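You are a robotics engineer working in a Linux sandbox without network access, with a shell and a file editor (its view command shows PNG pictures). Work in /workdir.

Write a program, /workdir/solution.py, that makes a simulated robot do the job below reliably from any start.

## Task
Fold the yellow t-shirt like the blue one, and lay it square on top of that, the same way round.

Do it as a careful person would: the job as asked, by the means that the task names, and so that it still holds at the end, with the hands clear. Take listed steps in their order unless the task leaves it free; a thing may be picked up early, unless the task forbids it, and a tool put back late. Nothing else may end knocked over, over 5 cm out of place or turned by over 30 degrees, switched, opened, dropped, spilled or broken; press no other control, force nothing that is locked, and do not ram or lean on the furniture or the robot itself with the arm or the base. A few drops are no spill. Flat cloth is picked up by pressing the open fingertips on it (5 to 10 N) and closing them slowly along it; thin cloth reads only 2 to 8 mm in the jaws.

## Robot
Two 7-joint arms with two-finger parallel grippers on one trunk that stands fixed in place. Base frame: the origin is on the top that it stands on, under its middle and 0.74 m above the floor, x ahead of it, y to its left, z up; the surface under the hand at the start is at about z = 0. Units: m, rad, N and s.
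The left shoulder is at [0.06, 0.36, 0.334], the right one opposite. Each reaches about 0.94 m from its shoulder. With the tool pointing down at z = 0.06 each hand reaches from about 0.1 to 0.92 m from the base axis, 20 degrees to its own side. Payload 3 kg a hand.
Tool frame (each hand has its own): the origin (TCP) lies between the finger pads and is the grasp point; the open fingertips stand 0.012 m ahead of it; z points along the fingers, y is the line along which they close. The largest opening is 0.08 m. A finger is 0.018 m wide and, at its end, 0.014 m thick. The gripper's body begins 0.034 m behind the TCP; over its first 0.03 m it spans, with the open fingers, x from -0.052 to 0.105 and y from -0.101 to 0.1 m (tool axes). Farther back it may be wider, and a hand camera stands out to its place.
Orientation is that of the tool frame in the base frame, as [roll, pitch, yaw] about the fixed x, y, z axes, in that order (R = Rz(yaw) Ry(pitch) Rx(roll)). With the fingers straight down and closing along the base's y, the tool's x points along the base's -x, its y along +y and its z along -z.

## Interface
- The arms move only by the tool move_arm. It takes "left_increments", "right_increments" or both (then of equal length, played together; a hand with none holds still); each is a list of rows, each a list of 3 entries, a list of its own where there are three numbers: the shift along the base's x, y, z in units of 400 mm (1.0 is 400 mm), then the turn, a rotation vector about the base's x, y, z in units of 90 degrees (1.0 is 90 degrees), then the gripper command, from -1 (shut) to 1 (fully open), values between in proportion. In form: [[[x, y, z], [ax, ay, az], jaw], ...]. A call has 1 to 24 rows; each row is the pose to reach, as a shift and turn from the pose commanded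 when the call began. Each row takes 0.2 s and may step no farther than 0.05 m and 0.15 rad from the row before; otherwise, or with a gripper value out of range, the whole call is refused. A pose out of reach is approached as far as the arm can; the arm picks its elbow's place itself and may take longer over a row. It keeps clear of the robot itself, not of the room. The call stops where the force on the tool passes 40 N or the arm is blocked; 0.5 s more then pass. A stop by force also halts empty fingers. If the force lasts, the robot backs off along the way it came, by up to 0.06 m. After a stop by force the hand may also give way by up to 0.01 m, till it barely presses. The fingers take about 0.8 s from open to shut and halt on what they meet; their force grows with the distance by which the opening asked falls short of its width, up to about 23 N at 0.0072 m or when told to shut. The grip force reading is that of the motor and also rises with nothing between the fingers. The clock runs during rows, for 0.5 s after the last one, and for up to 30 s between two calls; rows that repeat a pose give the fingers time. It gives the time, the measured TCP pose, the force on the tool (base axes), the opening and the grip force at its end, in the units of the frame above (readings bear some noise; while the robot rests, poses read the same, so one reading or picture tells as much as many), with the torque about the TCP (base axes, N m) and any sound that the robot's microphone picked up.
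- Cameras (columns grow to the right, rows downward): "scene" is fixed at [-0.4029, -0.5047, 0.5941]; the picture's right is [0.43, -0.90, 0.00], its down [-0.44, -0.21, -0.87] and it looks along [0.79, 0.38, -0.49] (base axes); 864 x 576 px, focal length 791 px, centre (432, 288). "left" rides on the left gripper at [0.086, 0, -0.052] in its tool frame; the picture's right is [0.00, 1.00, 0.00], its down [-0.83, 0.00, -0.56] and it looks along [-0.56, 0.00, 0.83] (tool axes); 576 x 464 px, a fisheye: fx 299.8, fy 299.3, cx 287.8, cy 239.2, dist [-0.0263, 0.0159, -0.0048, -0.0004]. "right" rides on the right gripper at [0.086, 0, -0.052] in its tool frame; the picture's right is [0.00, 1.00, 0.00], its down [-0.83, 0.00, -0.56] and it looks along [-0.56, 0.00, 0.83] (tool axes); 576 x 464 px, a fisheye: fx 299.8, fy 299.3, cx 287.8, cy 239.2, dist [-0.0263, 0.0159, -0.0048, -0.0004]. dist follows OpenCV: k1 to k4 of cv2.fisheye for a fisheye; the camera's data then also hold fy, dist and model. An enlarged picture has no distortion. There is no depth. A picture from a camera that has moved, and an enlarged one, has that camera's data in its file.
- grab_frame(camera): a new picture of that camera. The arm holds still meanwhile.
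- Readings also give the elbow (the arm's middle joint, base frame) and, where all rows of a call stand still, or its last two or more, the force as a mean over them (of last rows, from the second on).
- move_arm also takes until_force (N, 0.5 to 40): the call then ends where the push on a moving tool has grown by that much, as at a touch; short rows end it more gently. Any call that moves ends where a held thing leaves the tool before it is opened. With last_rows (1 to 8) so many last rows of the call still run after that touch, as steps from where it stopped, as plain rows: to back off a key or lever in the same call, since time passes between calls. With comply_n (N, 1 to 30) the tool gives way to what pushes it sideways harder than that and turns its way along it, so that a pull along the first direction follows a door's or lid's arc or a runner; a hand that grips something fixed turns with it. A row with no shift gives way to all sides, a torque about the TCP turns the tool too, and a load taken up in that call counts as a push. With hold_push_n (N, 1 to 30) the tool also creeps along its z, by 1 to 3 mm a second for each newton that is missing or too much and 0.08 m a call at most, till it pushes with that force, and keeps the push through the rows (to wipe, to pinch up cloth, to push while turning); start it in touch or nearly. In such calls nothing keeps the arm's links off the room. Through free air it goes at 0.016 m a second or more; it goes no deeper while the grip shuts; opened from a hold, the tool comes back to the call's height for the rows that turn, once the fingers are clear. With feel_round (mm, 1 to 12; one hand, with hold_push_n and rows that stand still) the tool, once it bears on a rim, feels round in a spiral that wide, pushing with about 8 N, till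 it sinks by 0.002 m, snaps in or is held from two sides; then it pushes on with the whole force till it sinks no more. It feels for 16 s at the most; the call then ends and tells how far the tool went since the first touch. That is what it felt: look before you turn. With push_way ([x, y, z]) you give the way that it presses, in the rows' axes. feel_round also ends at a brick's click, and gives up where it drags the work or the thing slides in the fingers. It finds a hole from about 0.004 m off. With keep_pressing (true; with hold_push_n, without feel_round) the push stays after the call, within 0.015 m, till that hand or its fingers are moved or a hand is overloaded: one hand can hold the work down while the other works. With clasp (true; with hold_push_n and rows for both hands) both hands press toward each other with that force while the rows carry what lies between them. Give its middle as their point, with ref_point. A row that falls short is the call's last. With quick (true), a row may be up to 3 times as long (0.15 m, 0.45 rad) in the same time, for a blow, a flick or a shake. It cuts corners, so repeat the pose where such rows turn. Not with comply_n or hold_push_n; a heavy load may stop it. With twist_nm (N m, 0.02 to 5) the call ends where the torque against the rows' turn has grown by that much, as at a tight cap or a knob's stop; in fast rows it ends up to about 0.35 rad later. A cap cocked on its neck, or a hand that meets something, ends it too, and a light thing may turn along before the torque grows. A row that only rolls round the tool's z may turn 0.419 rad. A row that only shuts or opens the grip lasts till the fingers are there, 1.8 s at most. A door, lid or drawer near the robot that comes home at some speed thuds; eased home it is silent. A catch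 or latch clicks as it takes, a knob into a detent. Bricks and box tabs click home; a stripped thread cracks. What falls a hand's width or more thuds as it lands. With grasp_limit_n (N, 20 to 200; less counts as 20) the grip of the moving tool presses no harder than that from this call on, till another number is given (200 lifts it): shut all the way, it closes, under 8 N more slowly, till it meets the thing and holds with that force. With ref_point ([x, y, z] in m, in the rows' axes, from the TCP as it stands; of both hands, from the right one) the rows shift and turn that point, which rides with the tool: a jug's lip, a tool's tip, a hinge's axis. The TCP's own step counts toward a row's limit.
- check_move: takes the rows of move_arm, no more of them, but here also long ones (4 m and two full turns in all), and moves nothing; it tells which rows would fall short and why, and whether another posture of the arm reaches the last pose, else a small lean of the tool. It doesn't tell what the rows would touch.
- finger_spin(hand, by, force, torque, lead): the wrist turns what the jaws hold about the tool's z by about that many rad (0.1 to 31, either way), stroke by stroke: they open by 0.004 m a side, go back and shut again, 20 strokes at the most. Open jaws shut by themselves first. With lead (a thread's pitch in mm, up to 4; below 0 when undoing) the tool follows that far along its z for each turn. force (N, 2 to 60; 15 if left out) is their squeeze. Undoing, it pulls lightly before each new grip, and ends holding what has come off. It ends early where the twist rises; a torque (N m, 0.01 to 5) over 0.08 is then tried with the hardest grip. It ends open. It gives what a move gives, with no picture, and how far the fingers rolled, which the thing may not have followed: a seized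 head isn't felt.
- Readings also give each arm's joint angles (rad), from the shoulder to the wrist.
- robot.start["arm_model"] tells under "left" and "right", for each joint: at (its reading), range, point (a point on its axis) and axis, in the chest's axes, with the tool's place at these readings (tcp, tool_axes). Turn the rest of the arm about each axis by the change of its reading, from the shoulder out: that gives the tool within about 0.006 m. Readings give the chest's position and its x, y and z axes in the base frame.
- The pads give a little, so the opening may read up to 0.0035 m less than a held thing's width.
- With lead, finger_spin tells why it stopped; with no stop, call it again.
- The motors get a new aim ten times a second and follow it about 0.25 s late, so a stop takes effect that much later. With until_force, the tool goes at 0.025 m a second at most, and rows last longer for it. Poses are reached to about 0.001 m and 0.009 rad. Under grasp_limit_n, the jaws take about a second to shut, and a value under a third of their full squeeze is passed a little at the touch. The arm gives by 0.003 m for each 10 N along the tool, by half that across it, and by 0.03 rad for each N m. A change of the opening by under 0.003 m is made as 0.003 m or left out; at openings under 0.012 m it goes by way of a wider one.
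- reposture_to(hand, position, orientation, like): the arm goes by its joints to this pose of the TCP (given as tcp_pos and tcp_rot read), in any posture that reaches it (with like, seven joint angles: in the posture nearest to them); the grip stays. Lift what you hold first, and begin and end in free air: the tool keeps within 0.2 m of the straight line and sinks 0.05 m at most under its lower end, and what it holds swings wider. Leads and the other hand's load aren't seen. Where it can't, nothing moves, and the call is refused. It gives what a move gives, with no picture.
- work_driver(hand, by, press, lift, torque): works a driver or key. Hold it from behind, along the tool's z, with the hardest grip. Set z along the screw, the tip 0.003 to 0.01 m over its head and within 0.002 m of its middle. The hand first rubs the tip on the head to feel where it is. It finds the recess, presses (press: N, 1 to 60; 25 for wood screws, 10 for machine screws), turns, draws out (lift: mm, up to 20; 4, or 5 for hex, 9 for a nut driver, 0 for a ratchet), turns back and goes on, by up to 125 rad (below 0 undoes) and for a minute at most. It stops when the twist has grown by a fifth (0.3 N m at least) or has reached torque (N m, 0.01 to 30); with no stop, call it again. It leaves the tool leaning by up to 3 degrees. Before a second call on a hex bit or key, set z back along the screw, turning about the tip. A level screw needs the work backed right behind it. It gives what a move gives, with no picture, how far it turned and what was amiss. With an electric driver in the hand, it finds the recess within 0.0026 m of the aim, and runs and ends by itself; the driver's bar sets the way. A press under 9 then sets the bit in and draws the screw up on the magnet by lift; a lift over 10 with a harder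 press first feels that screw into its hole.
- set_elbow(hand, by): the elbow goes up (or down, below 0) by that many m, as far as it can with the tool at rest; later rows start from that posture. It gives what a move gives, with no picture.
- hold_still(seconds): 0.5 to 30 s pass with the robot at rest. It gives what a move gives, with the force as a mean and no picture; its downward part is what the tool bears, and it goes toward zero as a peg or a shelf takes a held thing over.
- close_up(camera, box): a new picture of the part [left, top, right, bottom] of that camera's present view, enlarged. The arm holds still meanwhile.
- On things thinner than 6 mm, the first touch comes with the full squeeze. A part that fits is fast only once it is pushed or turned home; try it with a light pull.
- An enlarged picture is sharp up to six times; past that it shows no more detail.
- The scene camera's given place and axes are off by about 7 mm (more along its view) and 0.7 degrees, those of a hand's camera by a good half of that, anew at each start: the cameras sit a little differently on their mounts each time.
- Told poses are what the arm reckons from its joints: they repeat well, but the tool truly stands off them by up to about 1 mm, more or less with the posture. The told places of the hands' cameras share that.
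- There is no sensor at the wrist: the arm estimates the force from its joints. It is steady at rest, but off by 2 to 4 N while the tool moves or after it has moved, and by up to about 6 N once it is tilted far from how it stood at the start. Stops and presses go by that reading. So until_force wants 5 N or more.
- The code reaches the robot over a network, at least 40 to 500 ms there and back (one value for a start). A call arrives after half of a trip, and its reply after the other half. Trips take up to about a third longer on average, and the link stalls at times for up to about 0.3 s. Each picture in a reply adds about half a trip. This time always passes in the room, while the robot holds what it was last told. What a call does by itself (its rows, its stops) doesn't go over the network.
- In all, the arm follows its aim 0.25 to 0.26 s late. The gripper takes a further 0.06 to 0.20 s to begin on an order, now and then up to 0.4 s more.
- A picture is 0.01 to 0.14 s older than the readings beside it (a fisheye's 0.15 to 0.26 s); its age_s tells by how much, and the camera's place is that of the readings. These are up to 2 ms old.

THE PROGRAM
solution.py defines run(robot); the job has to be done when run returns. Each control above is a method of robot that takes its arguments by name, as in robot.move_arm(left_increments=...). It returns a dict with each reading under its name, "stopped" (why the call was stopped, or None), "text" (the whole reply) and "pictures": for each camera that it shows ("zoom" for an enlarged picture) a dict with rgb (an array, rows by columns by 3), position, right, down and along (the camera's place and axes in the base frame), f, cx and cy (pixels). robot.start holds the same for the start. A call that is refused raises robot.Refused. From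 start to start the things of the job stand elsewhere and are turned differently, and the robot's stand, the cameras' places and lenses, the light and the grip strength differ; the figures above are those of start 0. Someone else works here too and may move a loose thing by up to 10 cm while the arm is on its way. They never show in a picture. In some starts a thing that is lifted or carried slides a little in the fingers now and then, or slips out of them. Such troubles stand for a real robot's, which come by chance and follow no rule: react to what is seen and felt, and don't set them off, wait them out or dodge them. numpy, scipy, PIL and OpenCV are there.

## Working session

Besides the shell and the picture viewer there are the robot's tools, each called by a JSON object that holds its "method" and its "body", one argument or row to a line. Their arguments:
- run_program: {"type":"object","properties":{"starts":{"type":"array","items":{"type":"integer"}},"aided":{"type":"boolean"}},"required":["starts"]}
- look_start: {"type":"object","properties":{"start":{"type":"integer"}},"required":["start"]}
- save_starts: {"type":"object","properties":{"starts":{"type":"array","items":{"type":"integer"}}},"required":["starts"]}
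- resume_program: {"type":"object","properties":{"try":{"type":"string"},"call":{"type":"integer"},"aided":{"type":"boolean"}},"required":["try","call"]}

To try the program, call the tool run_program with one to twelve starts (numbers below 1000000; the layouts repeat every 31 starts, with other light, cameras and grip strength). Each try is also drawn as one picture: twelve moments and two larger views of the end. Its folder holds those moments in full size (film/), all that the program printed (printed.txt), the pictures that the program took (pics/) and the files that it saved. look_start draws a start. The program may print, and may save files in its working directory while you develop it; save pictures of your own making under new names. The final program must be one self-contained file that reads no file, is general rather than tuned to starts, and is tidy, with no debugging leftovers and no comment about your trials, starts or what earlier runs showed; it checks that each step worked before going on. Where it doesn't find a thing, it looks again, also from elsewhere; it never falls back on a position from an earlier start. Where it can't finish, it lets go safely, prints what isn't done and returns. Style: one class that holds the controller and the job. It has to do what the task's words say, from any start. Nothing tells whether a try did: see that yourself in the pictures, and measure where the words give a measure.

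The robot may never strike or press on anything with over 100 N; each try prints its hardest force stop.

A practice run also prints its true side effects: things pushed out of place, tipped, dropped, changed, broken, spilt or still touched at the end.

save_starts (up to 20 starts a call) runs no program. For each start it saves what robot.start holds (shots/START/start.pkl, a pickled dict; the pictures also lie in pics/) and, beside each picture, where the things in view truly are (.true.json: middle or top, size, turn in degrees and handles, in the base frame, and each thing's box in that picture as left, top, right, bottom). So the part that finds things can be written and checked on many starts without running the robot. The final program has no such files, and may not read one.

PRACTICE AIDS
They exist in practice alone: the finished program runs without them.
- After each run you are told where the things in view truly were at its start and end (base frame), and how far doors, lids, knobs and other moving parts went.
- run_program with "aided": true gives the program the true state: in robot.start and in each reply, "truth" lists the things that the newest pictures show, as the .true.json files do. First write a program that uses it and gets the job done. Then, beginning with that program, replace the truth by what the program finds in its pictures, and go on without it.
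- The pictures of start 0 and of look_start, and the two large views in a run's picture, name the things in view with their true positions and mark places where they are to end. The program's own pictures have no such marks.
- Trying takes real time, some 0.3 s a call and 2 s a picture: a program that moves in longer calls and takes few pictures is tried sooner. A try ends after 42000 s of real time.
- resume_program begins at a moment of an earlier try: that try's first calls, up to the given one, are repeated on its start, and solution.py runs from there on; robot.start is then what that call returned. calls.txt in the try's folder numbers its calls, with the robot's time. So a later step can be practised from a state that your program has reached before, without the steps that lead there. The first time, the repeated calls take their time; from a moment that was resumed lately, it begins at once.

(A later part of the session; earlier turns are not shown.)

```bash
cd /workdir; cat dev/build.sh; echo ------; cat dev/devbase.py; echo ------; cat dev/e12.py; echo ------; cat dev/mock.py; echo -----; cat dev/dry.py; echo -----; cat dev/dryall.py; echo ----; cat dev/dryearly.py; echo; echo ----; cat dev/lg.sh; cat tmp/t1.py; cat tmp/t2.py
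```

```text
#!/bin/sh
# build.sh [experiment.py]: core for offline tests, and solution.py
cd /workdir; cat src/[0-9]*.py > tmp/core.py
[ -n "$1" ] && cat tmp/core.py dev/devbase.py "$1" > solution.py && python -m py_compile solution.py
true
------


import os, time, pickle


class Dev(ShirtFolder):
    def __init__(self, robot):
        self.t0 = time.time()
        self.S = int(os.getcwd().split('start')[-1].split('_')[0]) if 'start' in os.getcwd() else 0
        self.tee = None
        self.nshot = 0
        super().__init__(robot)
        for h in HANDS:
            if robot.start[h + '_width'] < 0.02:
                self.opening[h] = 0.0
        self.read(robot.start)

    def trace(self, *words, **things):
        np.set_printoptions(precision=3, suppress=True, linewidth=250)
        s = self.state
        view, pts, lines = things.pop('view', None), things.pop('points', ()), things.pop('lines', ())
        if view is not None:
            self.view = view
        if words[0] == 'look':
            self.photo(things.pop('hand'))
            return
        if words[0] == 'view':
            self.shot_y = self.shirt_at[1]
            return
        if words[0] in ('tip', 'hem'):
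            self.shot_y = pts[0][1]
        if words[0] == 'stages':
            self.late = True
        if words[0] in ('spot', 'pile', 'floor', 'fits') and not getattr(self, 'verbose', False):
            return
        if view is not None or len(pts) or len(lines):
            self.shot(words[0], self.view, pts, lines)
        if words and words[0] in ('pinched', 'state', 'hanging'):
            words += tuple(f"{h[0]}:{self.pose[h][:6]} F{s[h+'_ft_force']} w={s[h+'_width']} q={np.round(s[h+'_joint angles'],1).tolist()}" for h in HANDS)
        with open('log.txt', 'a') as f:
            print(f"{s['time']:6.1f} {time.time()-self.t0:5.0f}", *words, *(f"{k}={np.round(v,3) if isinstance(v,(float,np.floating,np.ndarray)) else v}" for k, v in things.items()), file=f)

    def photo(self, hand):
        r = self.robot.grab_frame(camera=hand)
        self.state = dict(self.state, time=r.get('time', self.state['time']))
        for t in r.get('truth', []):
            if 'yellow' in t['name']:
                self.tee = t
                if t.get('own_corners') == getattr(self, 'last_corners', None):
                    continue
                self.last_corners = t.get('own_corners')
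                c = np.array(t['own_corners']); a, b = c[1] - c[0], np.array(t['neck']) - c[0]
                self.trace(f'<{hand}>', 'cross', round(a[0] * b[1] - a[1] * b[0], 3), t.get('own_corners'), 'neck', t.get('neck'), 'open', t.get('lies_open'), 'top', t['top_z'], {k: v for k, v in t.items() if k not in ('name', 'centre', 'corners', 'top_z', 'own_corners', 'lies_open', 'neck', 'box')} or '')
            elif 'folded' in t['name'] and getattr(self, 'late', False):
                self.trace('   ', t['name'], t['centre'], {k: v for k, v in t.items() if 'deg' in k or 'turn' in k or 'yaw' in k})
        return r['pictures'][hand]

    def send(self, rows, **options):
        r = super().send(rows, **options)
        if r['stopped']:
            self.trace('STOP', r['stopped'][:140])
        return r

    def ease(self, route, stiffness, rounds):
        r = super().ease(route, stiffness, rounds)
        if r[2] > 0.008 and rounds > 2:
            ch = {h: np.vstack([self.pose[h], p]) for h, p in r[0].items()}
            n = len(next(iter(ch.values()))) - 1
            f = self.faults({h: self.spread(c, np.full(n, 8))[None] for h, c in ch.items()})[0].reshape(n, 8, -1).max(1)
            names = [h[0] + '.' + k for h in HANDS if h in ch for k in 'joint lag wall mast foot table self'.split()] + ['arms']
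            self.trace('  faults', [(int(i), names[j], round(float(f[i, j]), 3)) for i, j in zip(*np.nonzero(f > 0.006))], {h: np.round(p[[0, -1], :6], 2).tolist() for h, p in r[0].items()})
        return r

    def shot(self, tag, view, pts=(), lines=()):
        im = np.ascontiguousarray(view[::-1, ::-1])
        px = lambda p: (int(round((MAP[0, -1, 1] - p[1]) / CELL)), int(round((MAP[-1, 0, 0] - p[0]) / CELL)))
        for x in np.arange(0.1, 0.71, 0.1):
            for y in np.arange(-0.9, 0.91, 0.1):
                cv2.circle(im, px((x, y)), 1 if abs(y) > .01 else 2, (255, 255, 255), -1)
        for i, p in enumerate(pts):
            cv2.circle(im, px(p), 3, [(255, 0, 0), (0, 255, 0), (0, 0, 255), (255, 0, 255), (0, 255, 255)][i % 5], -1)
        for l in lines:
            cv2.polylines(im, [np.array([px(p) for p in l])], True, (0, 255, 255), 1)
        c = px((0, getattr(self, 'shot_y', -0.35)))[0]
        self.nshot += 1
        cv2.imwrite(f'v{self.nshot:02d}_{tag}.png', im[40:-10, max(c - 210, 0):c + 210, ::-1])
------


class Enough(Exception):
    pass


class Timed(Dev):
    def shake_out(self):
        if self.state['time'] > 230:
            raise Enough
        super().shake_out()


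def run(robot):
    x = Timed(robot)
    try:
        x.work(3)
    except Enough:
        x.trace('enough')
    x.park()
    for h in HANDS:
        x.photo(h)
------
"""offline stand-in for the robot: kinematics only"""
import sys, pickle; sys.path.insert(0,'/workdir/dev')
import numpy as np, kin
from scipy.spatial.transform import Rotation as Rot
class Mock:
    class Refused(Exception): pass
    def __init__(s, start):
        s.n = start
        s.start = pickle.load(open(f'/workdir/shots/{start}/start.pkl','rb'))
        s.q = {h: np.array(s.start[h+'_joint angles'])[None] for h in ('left','right')}; s.t = 0; s.hist=[]
    def reply(s):
        r = dict(stopped=None, time=s.t, text='')
        for h, sd in (('left',1),('right',-1)):
            _,_,t,R = kin.fk(s.q[h], sd)
            r[h+'_tcp_pos']=t[0].tolist(); r[h+'_tcp_rot']=Rot.from_matrix(R[0]).as_euler('xyz').tolist(); r[h+'_joint angles']=s.q[h][0].tolist()
            r[h+'_width']=0.004; r[h+'_ft_force']=[0,0,max(0,(0.018-t[0][2])*3000)]; r[h+'_grip_force']=20
        return r
    def move_arm(s, **kw):
        for h, sd in (('left',1),('right',-1)):
            rows = kw.get(h+'_increments')
            if not rows: continue
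            _,_,t,R = kin.fk(s.q[h], sd); last=(np.zeros(3),Rot.identity())
            for sh, tu, j in rows:
                sh=np.array(sh)*.4; tu=Rot.from_rotvec(np.array(tu)*np.pi/2)
                assert np.linalg.norm(sh-last[0])<=(.15 if kw.get('quick') else .05) and (tu*last[1].inv()).magnitude()<=(.45 if kw.get('quick') else .15), 'step'
                last=(sh,tu)
                p=t[0]+sh
                if kw.get('until_force'): p[2]=max(p[2],0.014)
                s.q[h]=kin.ik(s.q[h],sd,p,tu.as_matrix()@R[0])
            n=len(rows)
        s.t += .2*n+.7
        return s.reply()
    def reposture_to(s, hand, position, orientation, like):
        s.q[hand]=kin.ik(np.array(like,float), 1 if hand=='left' else -1, np.array(position), Rot.from_euler('xyz',orientation).as_matrix(), it=20); s.t+=2
        return s.reply()
    def hold_still(s, seconds): s.t+=seconds; return s.reply()
    def grab_frame(s, camera):
        import glob, vis
        d = glob.glob(f'/workdir/runs/00[567]_start{s.n}/pics/')[0]
        p = vis.load(d + {'left': '002_left.png', 'right': '003_right.png', 'scene': '000_scene.png'}[camera])
        return dict(pictures={camera: p}, time=s.t, truth=s.truth)
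    def close_up(s, camera, box):
        r = s.grab_frame(camera); r['pictures']['zoom'] = r['pictures'][camera]; return r
    truth = [dict(name='yellow', own_corners=[[.25,-.6,0],[.48,-.55,0],[.48,-.2,0],[.1,-.3,0]], neck=[.3,-.18,0], top_z=0.01)]
-----
import sys, os, time; sys.path[:0]=['/workdir/dev','/workdir']
S=int(sys.argv[1]); os.makedirs(f'/workdir/tmp/dry_start{S}',exist_ok=True); os.chdir(f'/workdir/tmp/dry_start{S}')
if os.path.exists('log.txt'): os.remove('log.txt')
import solution as so; from mock import Mock
exec(sys.argv[2] if len(sys.argv)>2 else '')
so.run(Mock(S)); print(open('log.txt').read())
-----
"""kinematic dry run of the late stages on every layout with synthetic masks"""
import sys, os, time; sys.path[:0]=['/workdir/dev','/workdir']
import numpy as np, cv2
import solution as so; from mock import Mock
from solution import *
def poly(c):
    m=np.zeros(MAP.shape[:2],np.uint8); cv2.fillPoly(m,[np.round(((np.array(c)-MAP[0,0])/CELL)[:,::-1]).astype(np.int32)],1); return m>0
class S(Dev):
    def shot(s,*a,**k): pass
    def look(s,height=0):
        s.park(MAP[s.mask].mean(0)); s.shirt_at=MAP[s.mask].mean(0); s.view=None; return None,s.mask
    def neckline(s,*a): return 0.1,np.zeros(2)
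    def hem_shift(s,*a): return np.zeros(2)
    def slide(s,box,goal,level,push):
        super().slide(box,goal,level,push); s.mask=poly(s.rim_of(goal))
    def ease(s,route,st,rounds):
        r=super().ease(route,st,rounds)
        return r
    def follow(s,route,step=0.045):
        for p in route.values():
            low=p[p[:,2]<0.12]
            if len(low): s.tilt=max(getattr(s,'tilt',0),np.abs(low[:,4:6]).max())
        super().follow(route,step)
    def plan(s,*a,**k):
        s.cost,r=super().plan(*a,**k); return s.cost,r
    def clear(s,options,detour=False):
        s.seen=[]
        try: r=super().clear(options,detour)
        except NoWay: s.noway+=1; raise
        c,w=min(q for q in s.seen if q[1]<.02); s.worst=max(s.worst,w); s.top=max(getattr(s,'top',0),c); return r
    def trace(s,*w,**k):
        if w[0]=='plan': s.seen.append((k['cost'],k['worst']))
        if w[0]=='stages': s.note+=f" st{np.round(k['best'][0],2).tolist()}"
        k.pop('view',None); super().trace(*w,**k)
only=os.environ.get('ONLY','')
for n in map(int,sys.argv[1:]):
    d=f'/workdir/tmp/dry_start{n}'; os.makedirs(d,exist_ok=True); os.chdir(d)
    if os.path.exists('log.txt'): os.remove('log.txt')
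    x=S(Mock(n)); x.noway=x.worst=0; x.note=''; x.survey()
    necks=[k for k in (1,-1) if k*x.side_spot(k)[0][1]<0.11]
    line=f'{n:2d}'
    neck=(necks or [1])[int(os.environ.get('NECK',0))]; (mid,ang)=x.side_spot(neck)
    out=along(ang); down=-neck*left_of(out); fr=np.array([down,out]); collar=mid-0.22*down+0.1*out
    flat=np.array([(0.42,-.095),(0.42,.138),*x.far_sleeve(.138,0,1),(0.028,-.095)])
    x.mask=poly(collar+flat@fr)&(MAP[...,0]<x.table[0]+.015)
    def step(name,f):
        global line
        x.noway=x.worst=x.tilt=x.top=0; x.note=''; t=time.time()
        if only and name not in only: return True
        try: f(); ok=''
        except Trouble as e: ok=' FAIL '+str(e)
        line+=f" | {name}{x.note} cost {x.top:.1f} worst {x.worst*1e3:.0f} tilt {x.tilt:.2f} noway {x.noway} {time.time()-t:.0f}s{ok}" if (ok or x.noway or x.worst>.009 or x.tilt>.55) else ''
        x.opening={h:.04 for h in HANDS}; x.read(x.robot.reply())
        return not ok
    step('side',x.fold_side)
    x.collar=heading(-down)
    x.mask=poly(collar+np.array([(0.42,-.09),(0.42,.09),(.028,.092),*COLLAR,(.028,-.095)])@fr)
    step('half',x.fold_in_half)
    if only and 'half' not in only: x.shirt_at=collar+.31*down; x.shirt_at[1]=np.clip(x.shirt_at[1],-.21,.21); x.collar=heading(down)
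    x.mask=poly(x.rim_of(Box(x.shirt_at,x.collar,.215,.185)))
    step('stack',x.stack)
    x.collar=x.collar if abs(wrap(x.collar-x.pile.heading))<1 else x.pile.heading+.3
    x.mask=poly(x.rim_of(Box(x.pile.middle+[.01,.01],x.collar,.215,.185)))
    def sq():
        box,_=x.inspect(PILE_TOP); t=wrap(x.pile.heading-box.heading); x.slide(box,x.pile._replace(heading=x.pile.heading+np.clip(t,-.2,.2)),.046,4.5); x.park()
    step('square',sq)
    print(line,flush=True)
----
"""kinematic dry run of the early stages with synthetic masks"""
import sys, os, time; sys.path[:0]=['/workdir/dev','/workdir']
import numpy as np, cv2
import solution as so; from mock import Mock
from solution import *
def poly(c):
    m=np.zeros(MAP.shape[:2],np.uint8); cv2.fillPoly(m,[np.round(((np.array(c)-MAP[0,0])/CELL)[:,::-1]).astype(np.int32)],1); return m>0
class S(Dev):
    mask=None
    def shot(s,*a,**k): pass
    def look(s,height=0):
        if s.mask is None:
            s.park(); pictures={h:s.photo(h) for h in HANDS}
            m=s.yellow(np.where(MAP[..., 1:] > 0, *(s.top_view(pictures[h], 0.01) for h in HANDS)))
        else: m=s.mask
        s.park(MAP[m].mean(0)); s.shirt_at=MAP[m].mean(0); s.view=None; return None,m
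    def hang_length(s,hand):
        s.nh=getattr(s,'nh',0)+1; s.fake=poly(s.free_spot()+np.array([[-.03,-.05*SIDE[hand]],[.03,0],[.05,.2*SIDE[hand]],[-.05,.2*SIDE[hand]]]))
        return [.33,.45,.47][min(s.nh-1,2)]
    def yellow(s,im):
        f=getattr(s,'fake',None); s.fake=None
        return f if f is not None else super().yellow(im)
    def stretch(s):
        try: super().stretch()
        except Trouble: pass
        return s.span
    def plan(s,*a,**k):
        s.cost,r=super().plan(*a,**k); return s.cost,r
    def clear(s,options,detour=False):
        s.seen=[]
        try: r=super().clear(options,detour)
        except NoWay: s.noway+=1; raise
        c,w=min(q for q in s.seen if q[1]<.02); s.worst=max(s.worst,w); s.top=max(getattr(s,'top',0),c); return r
    def trace(s,*w,**k):
        if w[0]=='plan': s.seen.append((k['cost'],k['worst']))
        k.pop('view',None); super().trace(*w,**k)
    def lay(s,spot,span,depth):
        s.spot=spot; super().lay(spot,span,depth)
for n in map(int,sys.argv[1:]):
    d=f'/workdir/tmp/dry_start{n}'; os.makedirs(d,exist_ok=True); os.chdir(d)
    if os.path.exists('log.txt'): os.remove('log.txt')
    x=S(Mock(n)); x.view=None; line=f'{n:2d}'
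    def step(name,f):
        global line
        x.noway=x.worst=x.top=0; t=time.time()
        try: f(); ok=''
        except Trouble as e: ok=' FAIL '+str(e)
        line+=f" | {name} cost {x.top:.1f} worst {x.worst*1e3:.0f} noway {x.noway} {time.time()-t:.0f}s{ok}"
        x.opening={h:.04 for h in HANDS}; x.read(x.robot.reply())
        return not ok
    x.span=.48
    if step('shake',x.shake_out):
      mid,ang=x.spot
      for side in (1,-1):
        c=np.array([(LENGTH,ARMPIT[1]), *x.far_sleeve(ARMPIT[1],0,1), SHOULDER_SEAM*[1,-1], (.12,-.21)])
        fr=axes_of(ang-side*(np.pi/2+.85)).T*[[1],[side]]
        c=c@fr; c+=mid-(c[0]+c[-1])/2
        x.mask=poly(c)&(MAP[...,0]<x.table[0]+.015); x.span=.34; x.shirt_at=mid
        calls=[]
        def hoh(hand,from_corner): calls.append(1); raise Trouble('(flip)')
        x.hand_over_hand=hoh
        x.survey=lambda: x.park()
        step(f'open{side}',x.open_out)
    print(line,flush=True)

----
#!/bin/sh
# lg.sh RUN START... : short log
r=$1; shift
for s in "$@"; do echo "=== $s"; grep -v " plan \| press \|faults\|pinched\|hanging\|<left>\|<right>\|folded .* t-shirt" /workdir/runs/${r}_start$s/log.txt | sed 's/ l:\[.*q=\[[^]]*\]//' | cut -c1-${W:-200} | grep -v "^ *[0-9.]* *[0-9]* \(tip\|grips\|fold\|state\)$"; done
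import sys, os; sys.path[:0]=['/workdir/dev','/workdir']
import numpy as np
import solution as so; from mock import Mock
from solution import *
np.set_printoptions(precision=2,suppress=True,linewidth=200)
for n in range(31):
    d=f'/workdir/tmp/dry_start{n}'; os.makedirs(d,exist_ok=True); os.chdir(d)
    x=Dev(Mock(n)); x.shot=lambda *a,**k:None; x.survey()
    span=.48
    cloth = [(0, left) for left in (-span / 2, -0.1, 0, 0.1, span / 2)] + [(0.23, -0.1), (0.23, 0.1)]
    mid,ang=x.find_spot(span,cloth,[(.26,0)])
    out=f'{n:2d} far {x.table[0]:.2f} pile {x.pile.middle} diag {mid} {ang:.1f}'
    for side in (1,-1):
        c=np.array([(LENGTH,ARMPIT[1]), (0.045,0.103), (.12,-.21)])
        fr=axes_of(ang-side*(np.pi/2+.85)).T*[[1],[side]]
        c=c@fr; c+=mid-(c[0]+c[-1])/2
        h=HANDS[int(side<0)]; sp=x.side_spot(side)
        out+=f' | neck{side} ok {int(side*sp[0][1]<.11)} sh {c[1]} r {np.linalg.norm(c[1]-x.shoulder(h)):.2f} spot {sp[0]} {sp[1]:.1f}'
    print(out)
import sys, os, json; sys.path[:0]=['/workdir/dev','/workdir']
import numpy as np, cv2
import solution as so; from mock import Mock
from solution import *
np.set_printoptions(precision=2,suppress=True,linewidth=200)
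tiles=[]
for n in range(31):
    d=f'/workdir/tmp/dry_start{n}'; os.makedirs(d,exist_ok=True); os.chdir(d)
    m=Mock(n); x=Dev(m); x.shot=lambda *a,**k:None; x.survey()
    p=x.pile; fold=p.middle-0.115*along(p.heading); col=p.middle+0.115*along(p.heading); ac=along(p.heading+np.pi/2)
    rs=[min(max(np.linalg.norm(e+s*.08*ac-x.shoulder('left')) ,np.linalg.norm(e-s*.08*ac-x.shoulder('right'))) for s in (1,-1)) for e in (fold,col)]
    print(n,'table',x.table,'front',x.walls[1],'pile',p.middle,'head %.2f'%p.heading,'shirt',x.shirt_at,'reach',np.array(rs))
    pics={h:x.photo(h) for h in HANDS}
    view=np.where(MAP[...,1:]>0,*(x.top_view(pics[h],0.0) for h in HANDS))
    im=np.ascontiguousarray(view[::-1,::-1]); px=lambda p:(int(round((MAP[0,-1,1]-p[1])/CELL)),int(round((MAP[-1,0,0]-p[0])/CELL)))
    cv2.arrowedLine(im,px(fold),px(col),(255,0,0),3); cv2.putText(im,str(n),(70,60),0,1.8,(255,0,0),4); cv2.line(im,px((0,0)),px((.1,0)),(255,255,255),3)
    tiles.append(cv2.resize(im[:,60:-60],None,fx=.45,fy=.45,interpolation=cv2.INTER_AREA))
tiles.append(tiles[0]*0)
cv2.imwrite('/workdir/tmp/layouts.png',np.vstack([np.hstack(tiles[i:i+4]) for i in range(0,32,4)])[...,::-1])
```

```bash
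cd /workdir; ls; ls runs | tail -30; python tmp/t2.py 2>&1 | tail -40
```

```text
__pycache__
dev
pics
runs
shots
solution.py
src
start0
tmp
011_start18
011_start30
011_start5
011_start9
012_start16
012_start17
012_start28
012_start30
012_start5
012_start9
013_start16
014_start17
015_start5
016_start17
017_start17
018_start17
019_start17
020_start17
021_start0
021_start14
021_start17
021_start26
021_start28
021_start8
022_start110
022_start141
022_start17
022_start172
022_start48
022_start79
0 table [ 0.652 -0.928  0.478] front 0.652 pile [ 0.223 -0.6  ] head 0.07 shirt [ 0.245 -0.144] reach [0.89  0.913]
1 table [ 0.52  -0.826  0.562] front 1.0 pile [0.277 0.133] head -3.00 shirt [ 0.264 -0.123] reach [0.55  0.414]
2 table [ 0.508 -0.73   0.678] front 1.0 pile [0.299 0.301] head 2.61 shirt [ 0.249 -0.098] reach [0.611 0.659]
3 table [ 0.512 -0.826  0.572] front 1.0 pile [0.336 0.116] head 3.07 shirt [ 0.239 -0.147] reach [0.547 0.434]
4 table [ 0.51  -0.724  0.672] front 1.0 pile [0.299 0.245] head -2.75 shirt [ 0.208 -0.091] reach [0.688 0.514]
5 table [ 0.508 -0.728  0.68 ] front 1.0 pile [0.307 0.239] head 3.00 shirt [ 0.295 -0.063] reach [0.613 0.551]
6 table [ 0.658 -0.618  0.78 ] front 0.658 pile [ 0.207 -0.15 ] head 0.61 shirt [0.169 0.093] reach [0.511 0.426]
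7 table [ 0.506 -0.724  0.672] front 1.0 pile [0.33  0.235] head -3.05 shirt [ 0.243 -0.141] reach [0.656 0.53 ]
8 table [ 0.51 -0.83  0.58] front 1.0 pile [0.26  0.117] head -2.92 shirt [ 0.23  -0.124] reach [0.538 0.389]
9 table [ 0.506 -0.73   0.672] front 1.0 pile [0.357 0.291] head -3.01 shirt [ 0.228 -0.108] reach [0.723 0.589]
10 table [ 0.658 -0.928  0.482] front 0.658 pile [ 0.155 -0.591] head 0.04 shirt [ 0.223 -0.138] reach [0.876 0.891]
11 table [ 0.652 -0.912  0.488] front 0.652 pile [ 0.293 -0.458] head -0.54 shirt [ 0.137 -0.135] reach [0.712 0.89 ]
12 table [ 0.66  -0.924  0.484] front 0.66 pile [ 0.317 -0.505] head 0.56 shirt [ 0.178 -0.151] reach [0.866 0.8  ]
13 table [ 0.664 -0.718  0.674] front 0.664 pile [ 0.302 -0.22 ] head -0.13 shirt [0.218 0.058] reach [0.505 0.633]
14 table [ 0.662 -0.622  0.782] front 0.662 pile [ 0.279 -0.239] head 0.17 shirt [0.181 0.103] reach [0.547 0.595]
15 table [ 0.516 -0.738  0.664] front 1.0 pile [0.292 0.211] head 2.80 shirt [ 0.265 -0.056] reach [0.555 0.542]
16 table [ 0.51  -0.726  0.67 ] front 1.0 pile [0.321 0.323] head 3.14 shirt [ 0.24  -0.124] reach [0.71  0.621]
17 table [ 0.51  -0.728  0.662] front 1.0 pile [0.316 0.308] head -2.95 shirt [ 0.284 -0.096] reach [0.722 0.589]
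18 table [ 0.514 -0.822  0.572] front 1.0 pile [0.346 0.227] head -3.01 shirt [ 0.283 -0.195] reach [0.665 0.525]
19 table [ 0.604 -0.564  0.828] front 0.604 pile [ 0.193 -0.15 ] head 0.46 shirt [0.177 0.119] reach [0.489 0.436]
20 table [ 0.66  -0.82   0.574] front 0.66 pile [ 0.254 -0.5  ] head 0.31 shirt [ 0.169 -0.058] reach [0.821 0.799]
21 table [ 0.512 -0.832  0.566] front 1.0 pile [0.217 0.157] head 3.09 shirt [ 0.235 -0.152] reach [0.507 0.444]
22 table [ 0.506 -0.828  0.578] front 1.0 pile [0.278 0.235] head 3.04 shirt [ 0.261 -0.123] reach [0.599 0.536]
23 table [ 0.51  -0.832  0.568] front 1.0 pile [0.247 0.168] head 2.70 shirt [ 0.29  -0.177] reach [0.48  0.507]
24 table [ 0.516 -0.732  0.674] front 1.0 pile [0.305 0.183] head -2.59 shirt [ 0.217 -0.1  ] reach [0.659 0.455]
25 table [ 0.47  -0.876  0.528] front 1.0 pile [0.221 0.167] head 2.61 shirt [ 0.266 -0.192] reach [0.456 0.517]
26 table [ 0.66  -0.712  0.676] front 0.66 pile [ 0.315 -0.33 ] head 0.31 shirt [0.203 0.041] reach [0.66  0.671]
27 table [ 0.512 -0.826  0.566] front 1.0 pile [0.277 0.176] head 3.09 shirt [ 0.236 -0.114] reach [0.557 0.473]
28 table [ 0.658 -0.914  0.478] front 0.658 pile [ 0.283 -0.539] head -0.23 shirt [ 0.192 -0.143] reach [0.806 0.918]
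29 table [ 0.512 -0.822  0.57 ] front 1.0 pile [0.232 0.071] head 2.59 shirt [ 0.228 -0.145] reach [0.42  0.424]
30 table [ 0.512 -0.73   0.668] front 1.0 pile [0.355 0.297] head -2.96 shirt [ 0.261 -0.035] reach [0.733 0.591]
```

```bash
cd /workdir; ls runs/021_start8 runs/021_start8/film | head -80; dev/lg.sh 021 8 17
```

```text
runs/021_start8:
calls.txt
film
film.png
log.txt
pics
printed.txt
solution.py
v01_tip.png
v02_tip.png
v03_slanting.png
v04_tip.png
v05_slanting.png
v06_lie.png
v07_grips.png
v08_lie.png
v09_fold.png
v10_strip.png
v11_strip.png
v12_half.png
v13_hem.png
v14_strip.png

runs/021_start8/film:
00_0s.png
01_18s.png
02_37s.png
03_58s.png
04_80s.png
05_106s.png
06_141s.png
07_173s.png
08_208s.png
09_247s.png
10_299s.png
11_339s.png
=== 8
   3.2     4 survey table=[ 0.51  -0.832  0.578] walls=[-0.215  1.    -0.852  0.598] pile=[ 0.261  0.115 -2.915  0.201  0.169] shirt=[ 0.23  -0.124]
  22.6   122 state length=0.378
  40.6   350 state length=0.5
  65.9   578 STOP stopped in row 6 (left hand): the force on the tool changed by as much as was asked; the commanded pose now lies on the row's line, as far a
  65.9   578 state span=0.505
  79.6   663 survey table=[ 0.512 -0.83   0.574] walls=[-0.213  1.    -0.85   0.594] pile=[ 0.262  0.114 -2.916  0.2    0.169] shirt=[ 0.348 -0.321]
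  79.6   665 slanting shape=[ 0.438  0.152  0.116 -0.252 -0.075  1.243] error=0.006
  96.4   698 STOP stopped in row 1 (right hand): the force on the tool passed its limit at 54 N (the readings are from after the stop); the commanded pose is 
  98.0   710 STOP stopped in row 1 (right hand): the force on the tool passed its limit at 40 N (the readings are from after the stop); the commanded pose is 
 113.1   808 state length=0.5
 141.2  1020 STOP stopped in row 8 (left hand): the force on the tool changed by as much as was asked; the commanded pose now lies on the row's line, as far a
 141.2  1020 state span=0.545
 160.9  1152 survey table=[ 0.512 -0.832  0.574] walls=[-0.213  1.    -0.852  0.594] pile=[ 0.263  0.113 -2.914  0.2    0.169] shirt=[ 0.337 -0.292]
 165.0  1157 slanting shape=[ 0.437  0.126  0.07  -0.238 -0.153  1.116] error=0.007
 180.6  1211 STOP stopped in row 1 (right hand): the force on the tool passed its limit at 80 N (the readings are from after the stop); the commanded pose is 
 188.7  1296 STOP stopped in row 4 (left hand): the force on the tool changed by as much as was asked; the commanded pose now lies on the row's line, as far a
 188.7  1296 state span=0.409
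 200.8  1379 lie shape=[0.1   0.1   0.157 0.116 0.401 0.398 0.108 0.297] error=0.008 front=0.859
 222.8  1506 STOP stopped in row 5 (left hand): the force on the tool changed by as much as was asked; the commanded pose now lies on the row's line, as far a
 222.8  1506 state span=0.411
 234.5  1591 lie shape=[0.089 0.081 0.159 0.156 0.433 0.434 0.085 0.452] error=0.002 front=0.187
 265.9  1753 strip box=[ 0.33  -0.364  1.657  0.423  0.169] over=0.019
 287.3  1854 strip box=[ 0.321 -0.364  1.736  0.421  0.163] over=0.008
 287.3  1854 half hem=[ 0.351 -0.57 ] length=0.424
 316.9  1985 hem end=-0.033 sides=[-0.066  0.1  ] width=0.161
 319.6  2010 STOP stopped in row 11 (left hand): the arm was blocked (arm near the other arm); the commanded pose is now the measured one
 319.6  2010 state TROUBLE fold_in_half stopped in row 11 (left hand): the arm was blocked (arm near the other arm); the commanded pose is now the measured one
 336.4  2047 strip box=[ 0.273 -0.152  1.704  0.207  0.183] over=0.009
 336.4  2047 state TROUBLE fold_in_half the shirt's sides are not folded in neatly
 336.4  2047 enough
=== 17
   3.1     4 survey table=[ 0.51  -0.73   0.662] walls=[-0.215  1.    -0.75   0.682] pile=[ 0.316  0.308 -2.952  0.203  0.168] shirt=[ 0.284 -0.096]
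  11.8    10 short ['left hand out of reach, approached as far as the arm can: row 12 (row 12: the arm would meet the other arm; short by 0.016 m and 0.017 rad)']
  11.8    10 state TROUBLE shake_out a hand fell short of its way
  15.6    14 survey table=[ 0.51  -0.73   0.662] walls=[-0.215  1.    -0.75   0.682] pile=[ 0.316  0.308 -2.952  0.203  0.168] shirt=[ 0.284 -0.096]
  39.7   175 state length=0.38
  66.5   487 state length=0.47
  92.5   706 STOP stopped in row 3 (right hand): the force on the tool changed by as much as was asked; the commanded pose now lies on the row's line, as far 
  92.5   706 state span=0.439
  97.1   749 state length=0.47
 123.3   943 STOP stopped in row 3 (left hand): the force on the tool changed by as much as was asked; the commanded pose now lies on the row's line, as far a
 123.3   943 state span=0.443
 127.4   989 state length=0.5
 149.1  1212 STOP stopped in row 3 (right hand): the force on the tool changed by as much as was asked; the commanded pose now lies on the row's line, as far 
 149.1  1212 state span=0.44
 154.0  1272 state length=0.486
 179.8  1557 STOP stopped in row 4 (right hand): the force on the tool changed by as much as was asked; the commanded pose now lies on the row's line, as far 
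 179.8  1557 state span=0.455
 185.1  1609 state length=0.5
 210.0  1860 STOP stopped in row 6 (left hand): the force on the tool changed by as much as was asked; the commanded pose now lies on the row's line, as far a
 210.0  1860 state span=0.509
 226.5  2005 survey table=[ 0.51  -0.728  0.662] walls=[-0.215  1.    -0.748  0.682] pile=[ 0.316  0.308 -2.95   0.203  0.168] shirt=[ 0.324 -0.308]
 229.8  2009 slanting shape=[ 0.373  0.171  0.051 -0.243 -0.896  0.622] error=0.007
 229.8  2009 state TROUBLE open_out the shirt does not lie spread between its corners
 233.4  2013 survey table=[ 0.51  -0.728  0.662] walls=[-0.215  1.    -0.748  0.682] pile=[ 0.316  0.308 -2.947  0.203  0.168] shirt=[ 0.324 -0.308]
 259.4  2170 state length=0.32
 270.8  2291 STOP stopped in row 6 (right hand): the force on the tool changed by as much as was asked; the commanded pose now lies on the row's line, as far 
 286.5  2446 state length=0.444
 313.6  2632 STOP stopped in row 3 (left hand): the force on the tool changed by as much as was asked; the commanded pose now lies on the row's line, as far a
 313.6  2632 state span=0.448
 319.1  2679 state length=0.486
 350.9  2887 STOP stopped in row 7 (left hand): the force on the tool changed by as much as was asked; the commanded pose now lies on the row's line, as far a
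 350.9  2887 state span=0.512
 368.0  2989 survey table=[ 0.51  -0.73   0.662] walls=[-0.215  1.    -0.75   0.682] pile=[ 0.316  0.308 -2.95   0.203  0.168] shirt=[ 0.335 -0.31 ]
 371.6  2992 slanting shape=[ 0.373  0.174  0.051 -0.228  0.161  1.183] error=0.004
 400.3  3102 STOP stopped in row 5 (left hand): the force on the tool changed by as much as was asked; the commanded pose now lies on the row's line, as far a
 400.3  3102 state span=0.41
 416.2  3170 lie shape=[0.095 0.147 0.151 0.079 0.368 0.42  0.162 0.329] error=0.01 front=0.927
 433.7  3212 STOP stopped in row 2 (right hand): the force on the tool passed its limit at 64 N (the readings are from after the stop); the commanded pose is 
 437.5  3236 STOP stopped in row 2 (right hand): the force on the tool passed its limit at 59 N (the readings are from after the stop); the commanded pose is 
 449.5  3305 STOP stopped in row 4 (left hand): the force on the tool changed by as much as was asked; the commanded pose now lies on the row's line, as far a
 449.5  3305 state span=0.401
 465.0  3365 lie shape=[0.093 0.096 0.156 0.162 0.424 0.435 0.049 0.357] error=0.002 front=0.258
 502.9  3514 lie shape=[ 0.082  0.087  0.161  0.143  0.427  0.427 -0.03   0.53 ] error=0.002 front=0.731
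 541.6  3659 lie shape=[0.087 0.09  0.156 0.153 0.418 0.432 0.046 0.453] error=0.002 front=0.284
 567.3  3733 strip box=[ 0.34  -0.362  1.642  0.416  0.172] over=0.026
 590.5  3806 strip box=[ 0.338 -0.36   1.666  0.416  0.171] over=0.006
 590.5  3806 half hem=[ 0.355 -0.564] length=0.418
 615.8  3896 state TROUBLE fold_in_half a pinch came up empty
 632.8  3952 strip box=[ 0.338 -0.367  1.672  0.401  0.174] over=0.007
 632.8  3952 half hem=[ 0.356 -0.564] length=0.405
 660.4  4039 state TROUBLE fold_in_half a pinch came up empty
 674.2  4086 strip box=[ 0.339 -0.372  1.67   0.391  0.174] over=0.009
 674.2  4086 half hem=[ 0.356 -0.564] length=0.4
 698.9  4173 state TROUBLE fold_in_half a pinch came up empty
 708.1  4235 enough
```

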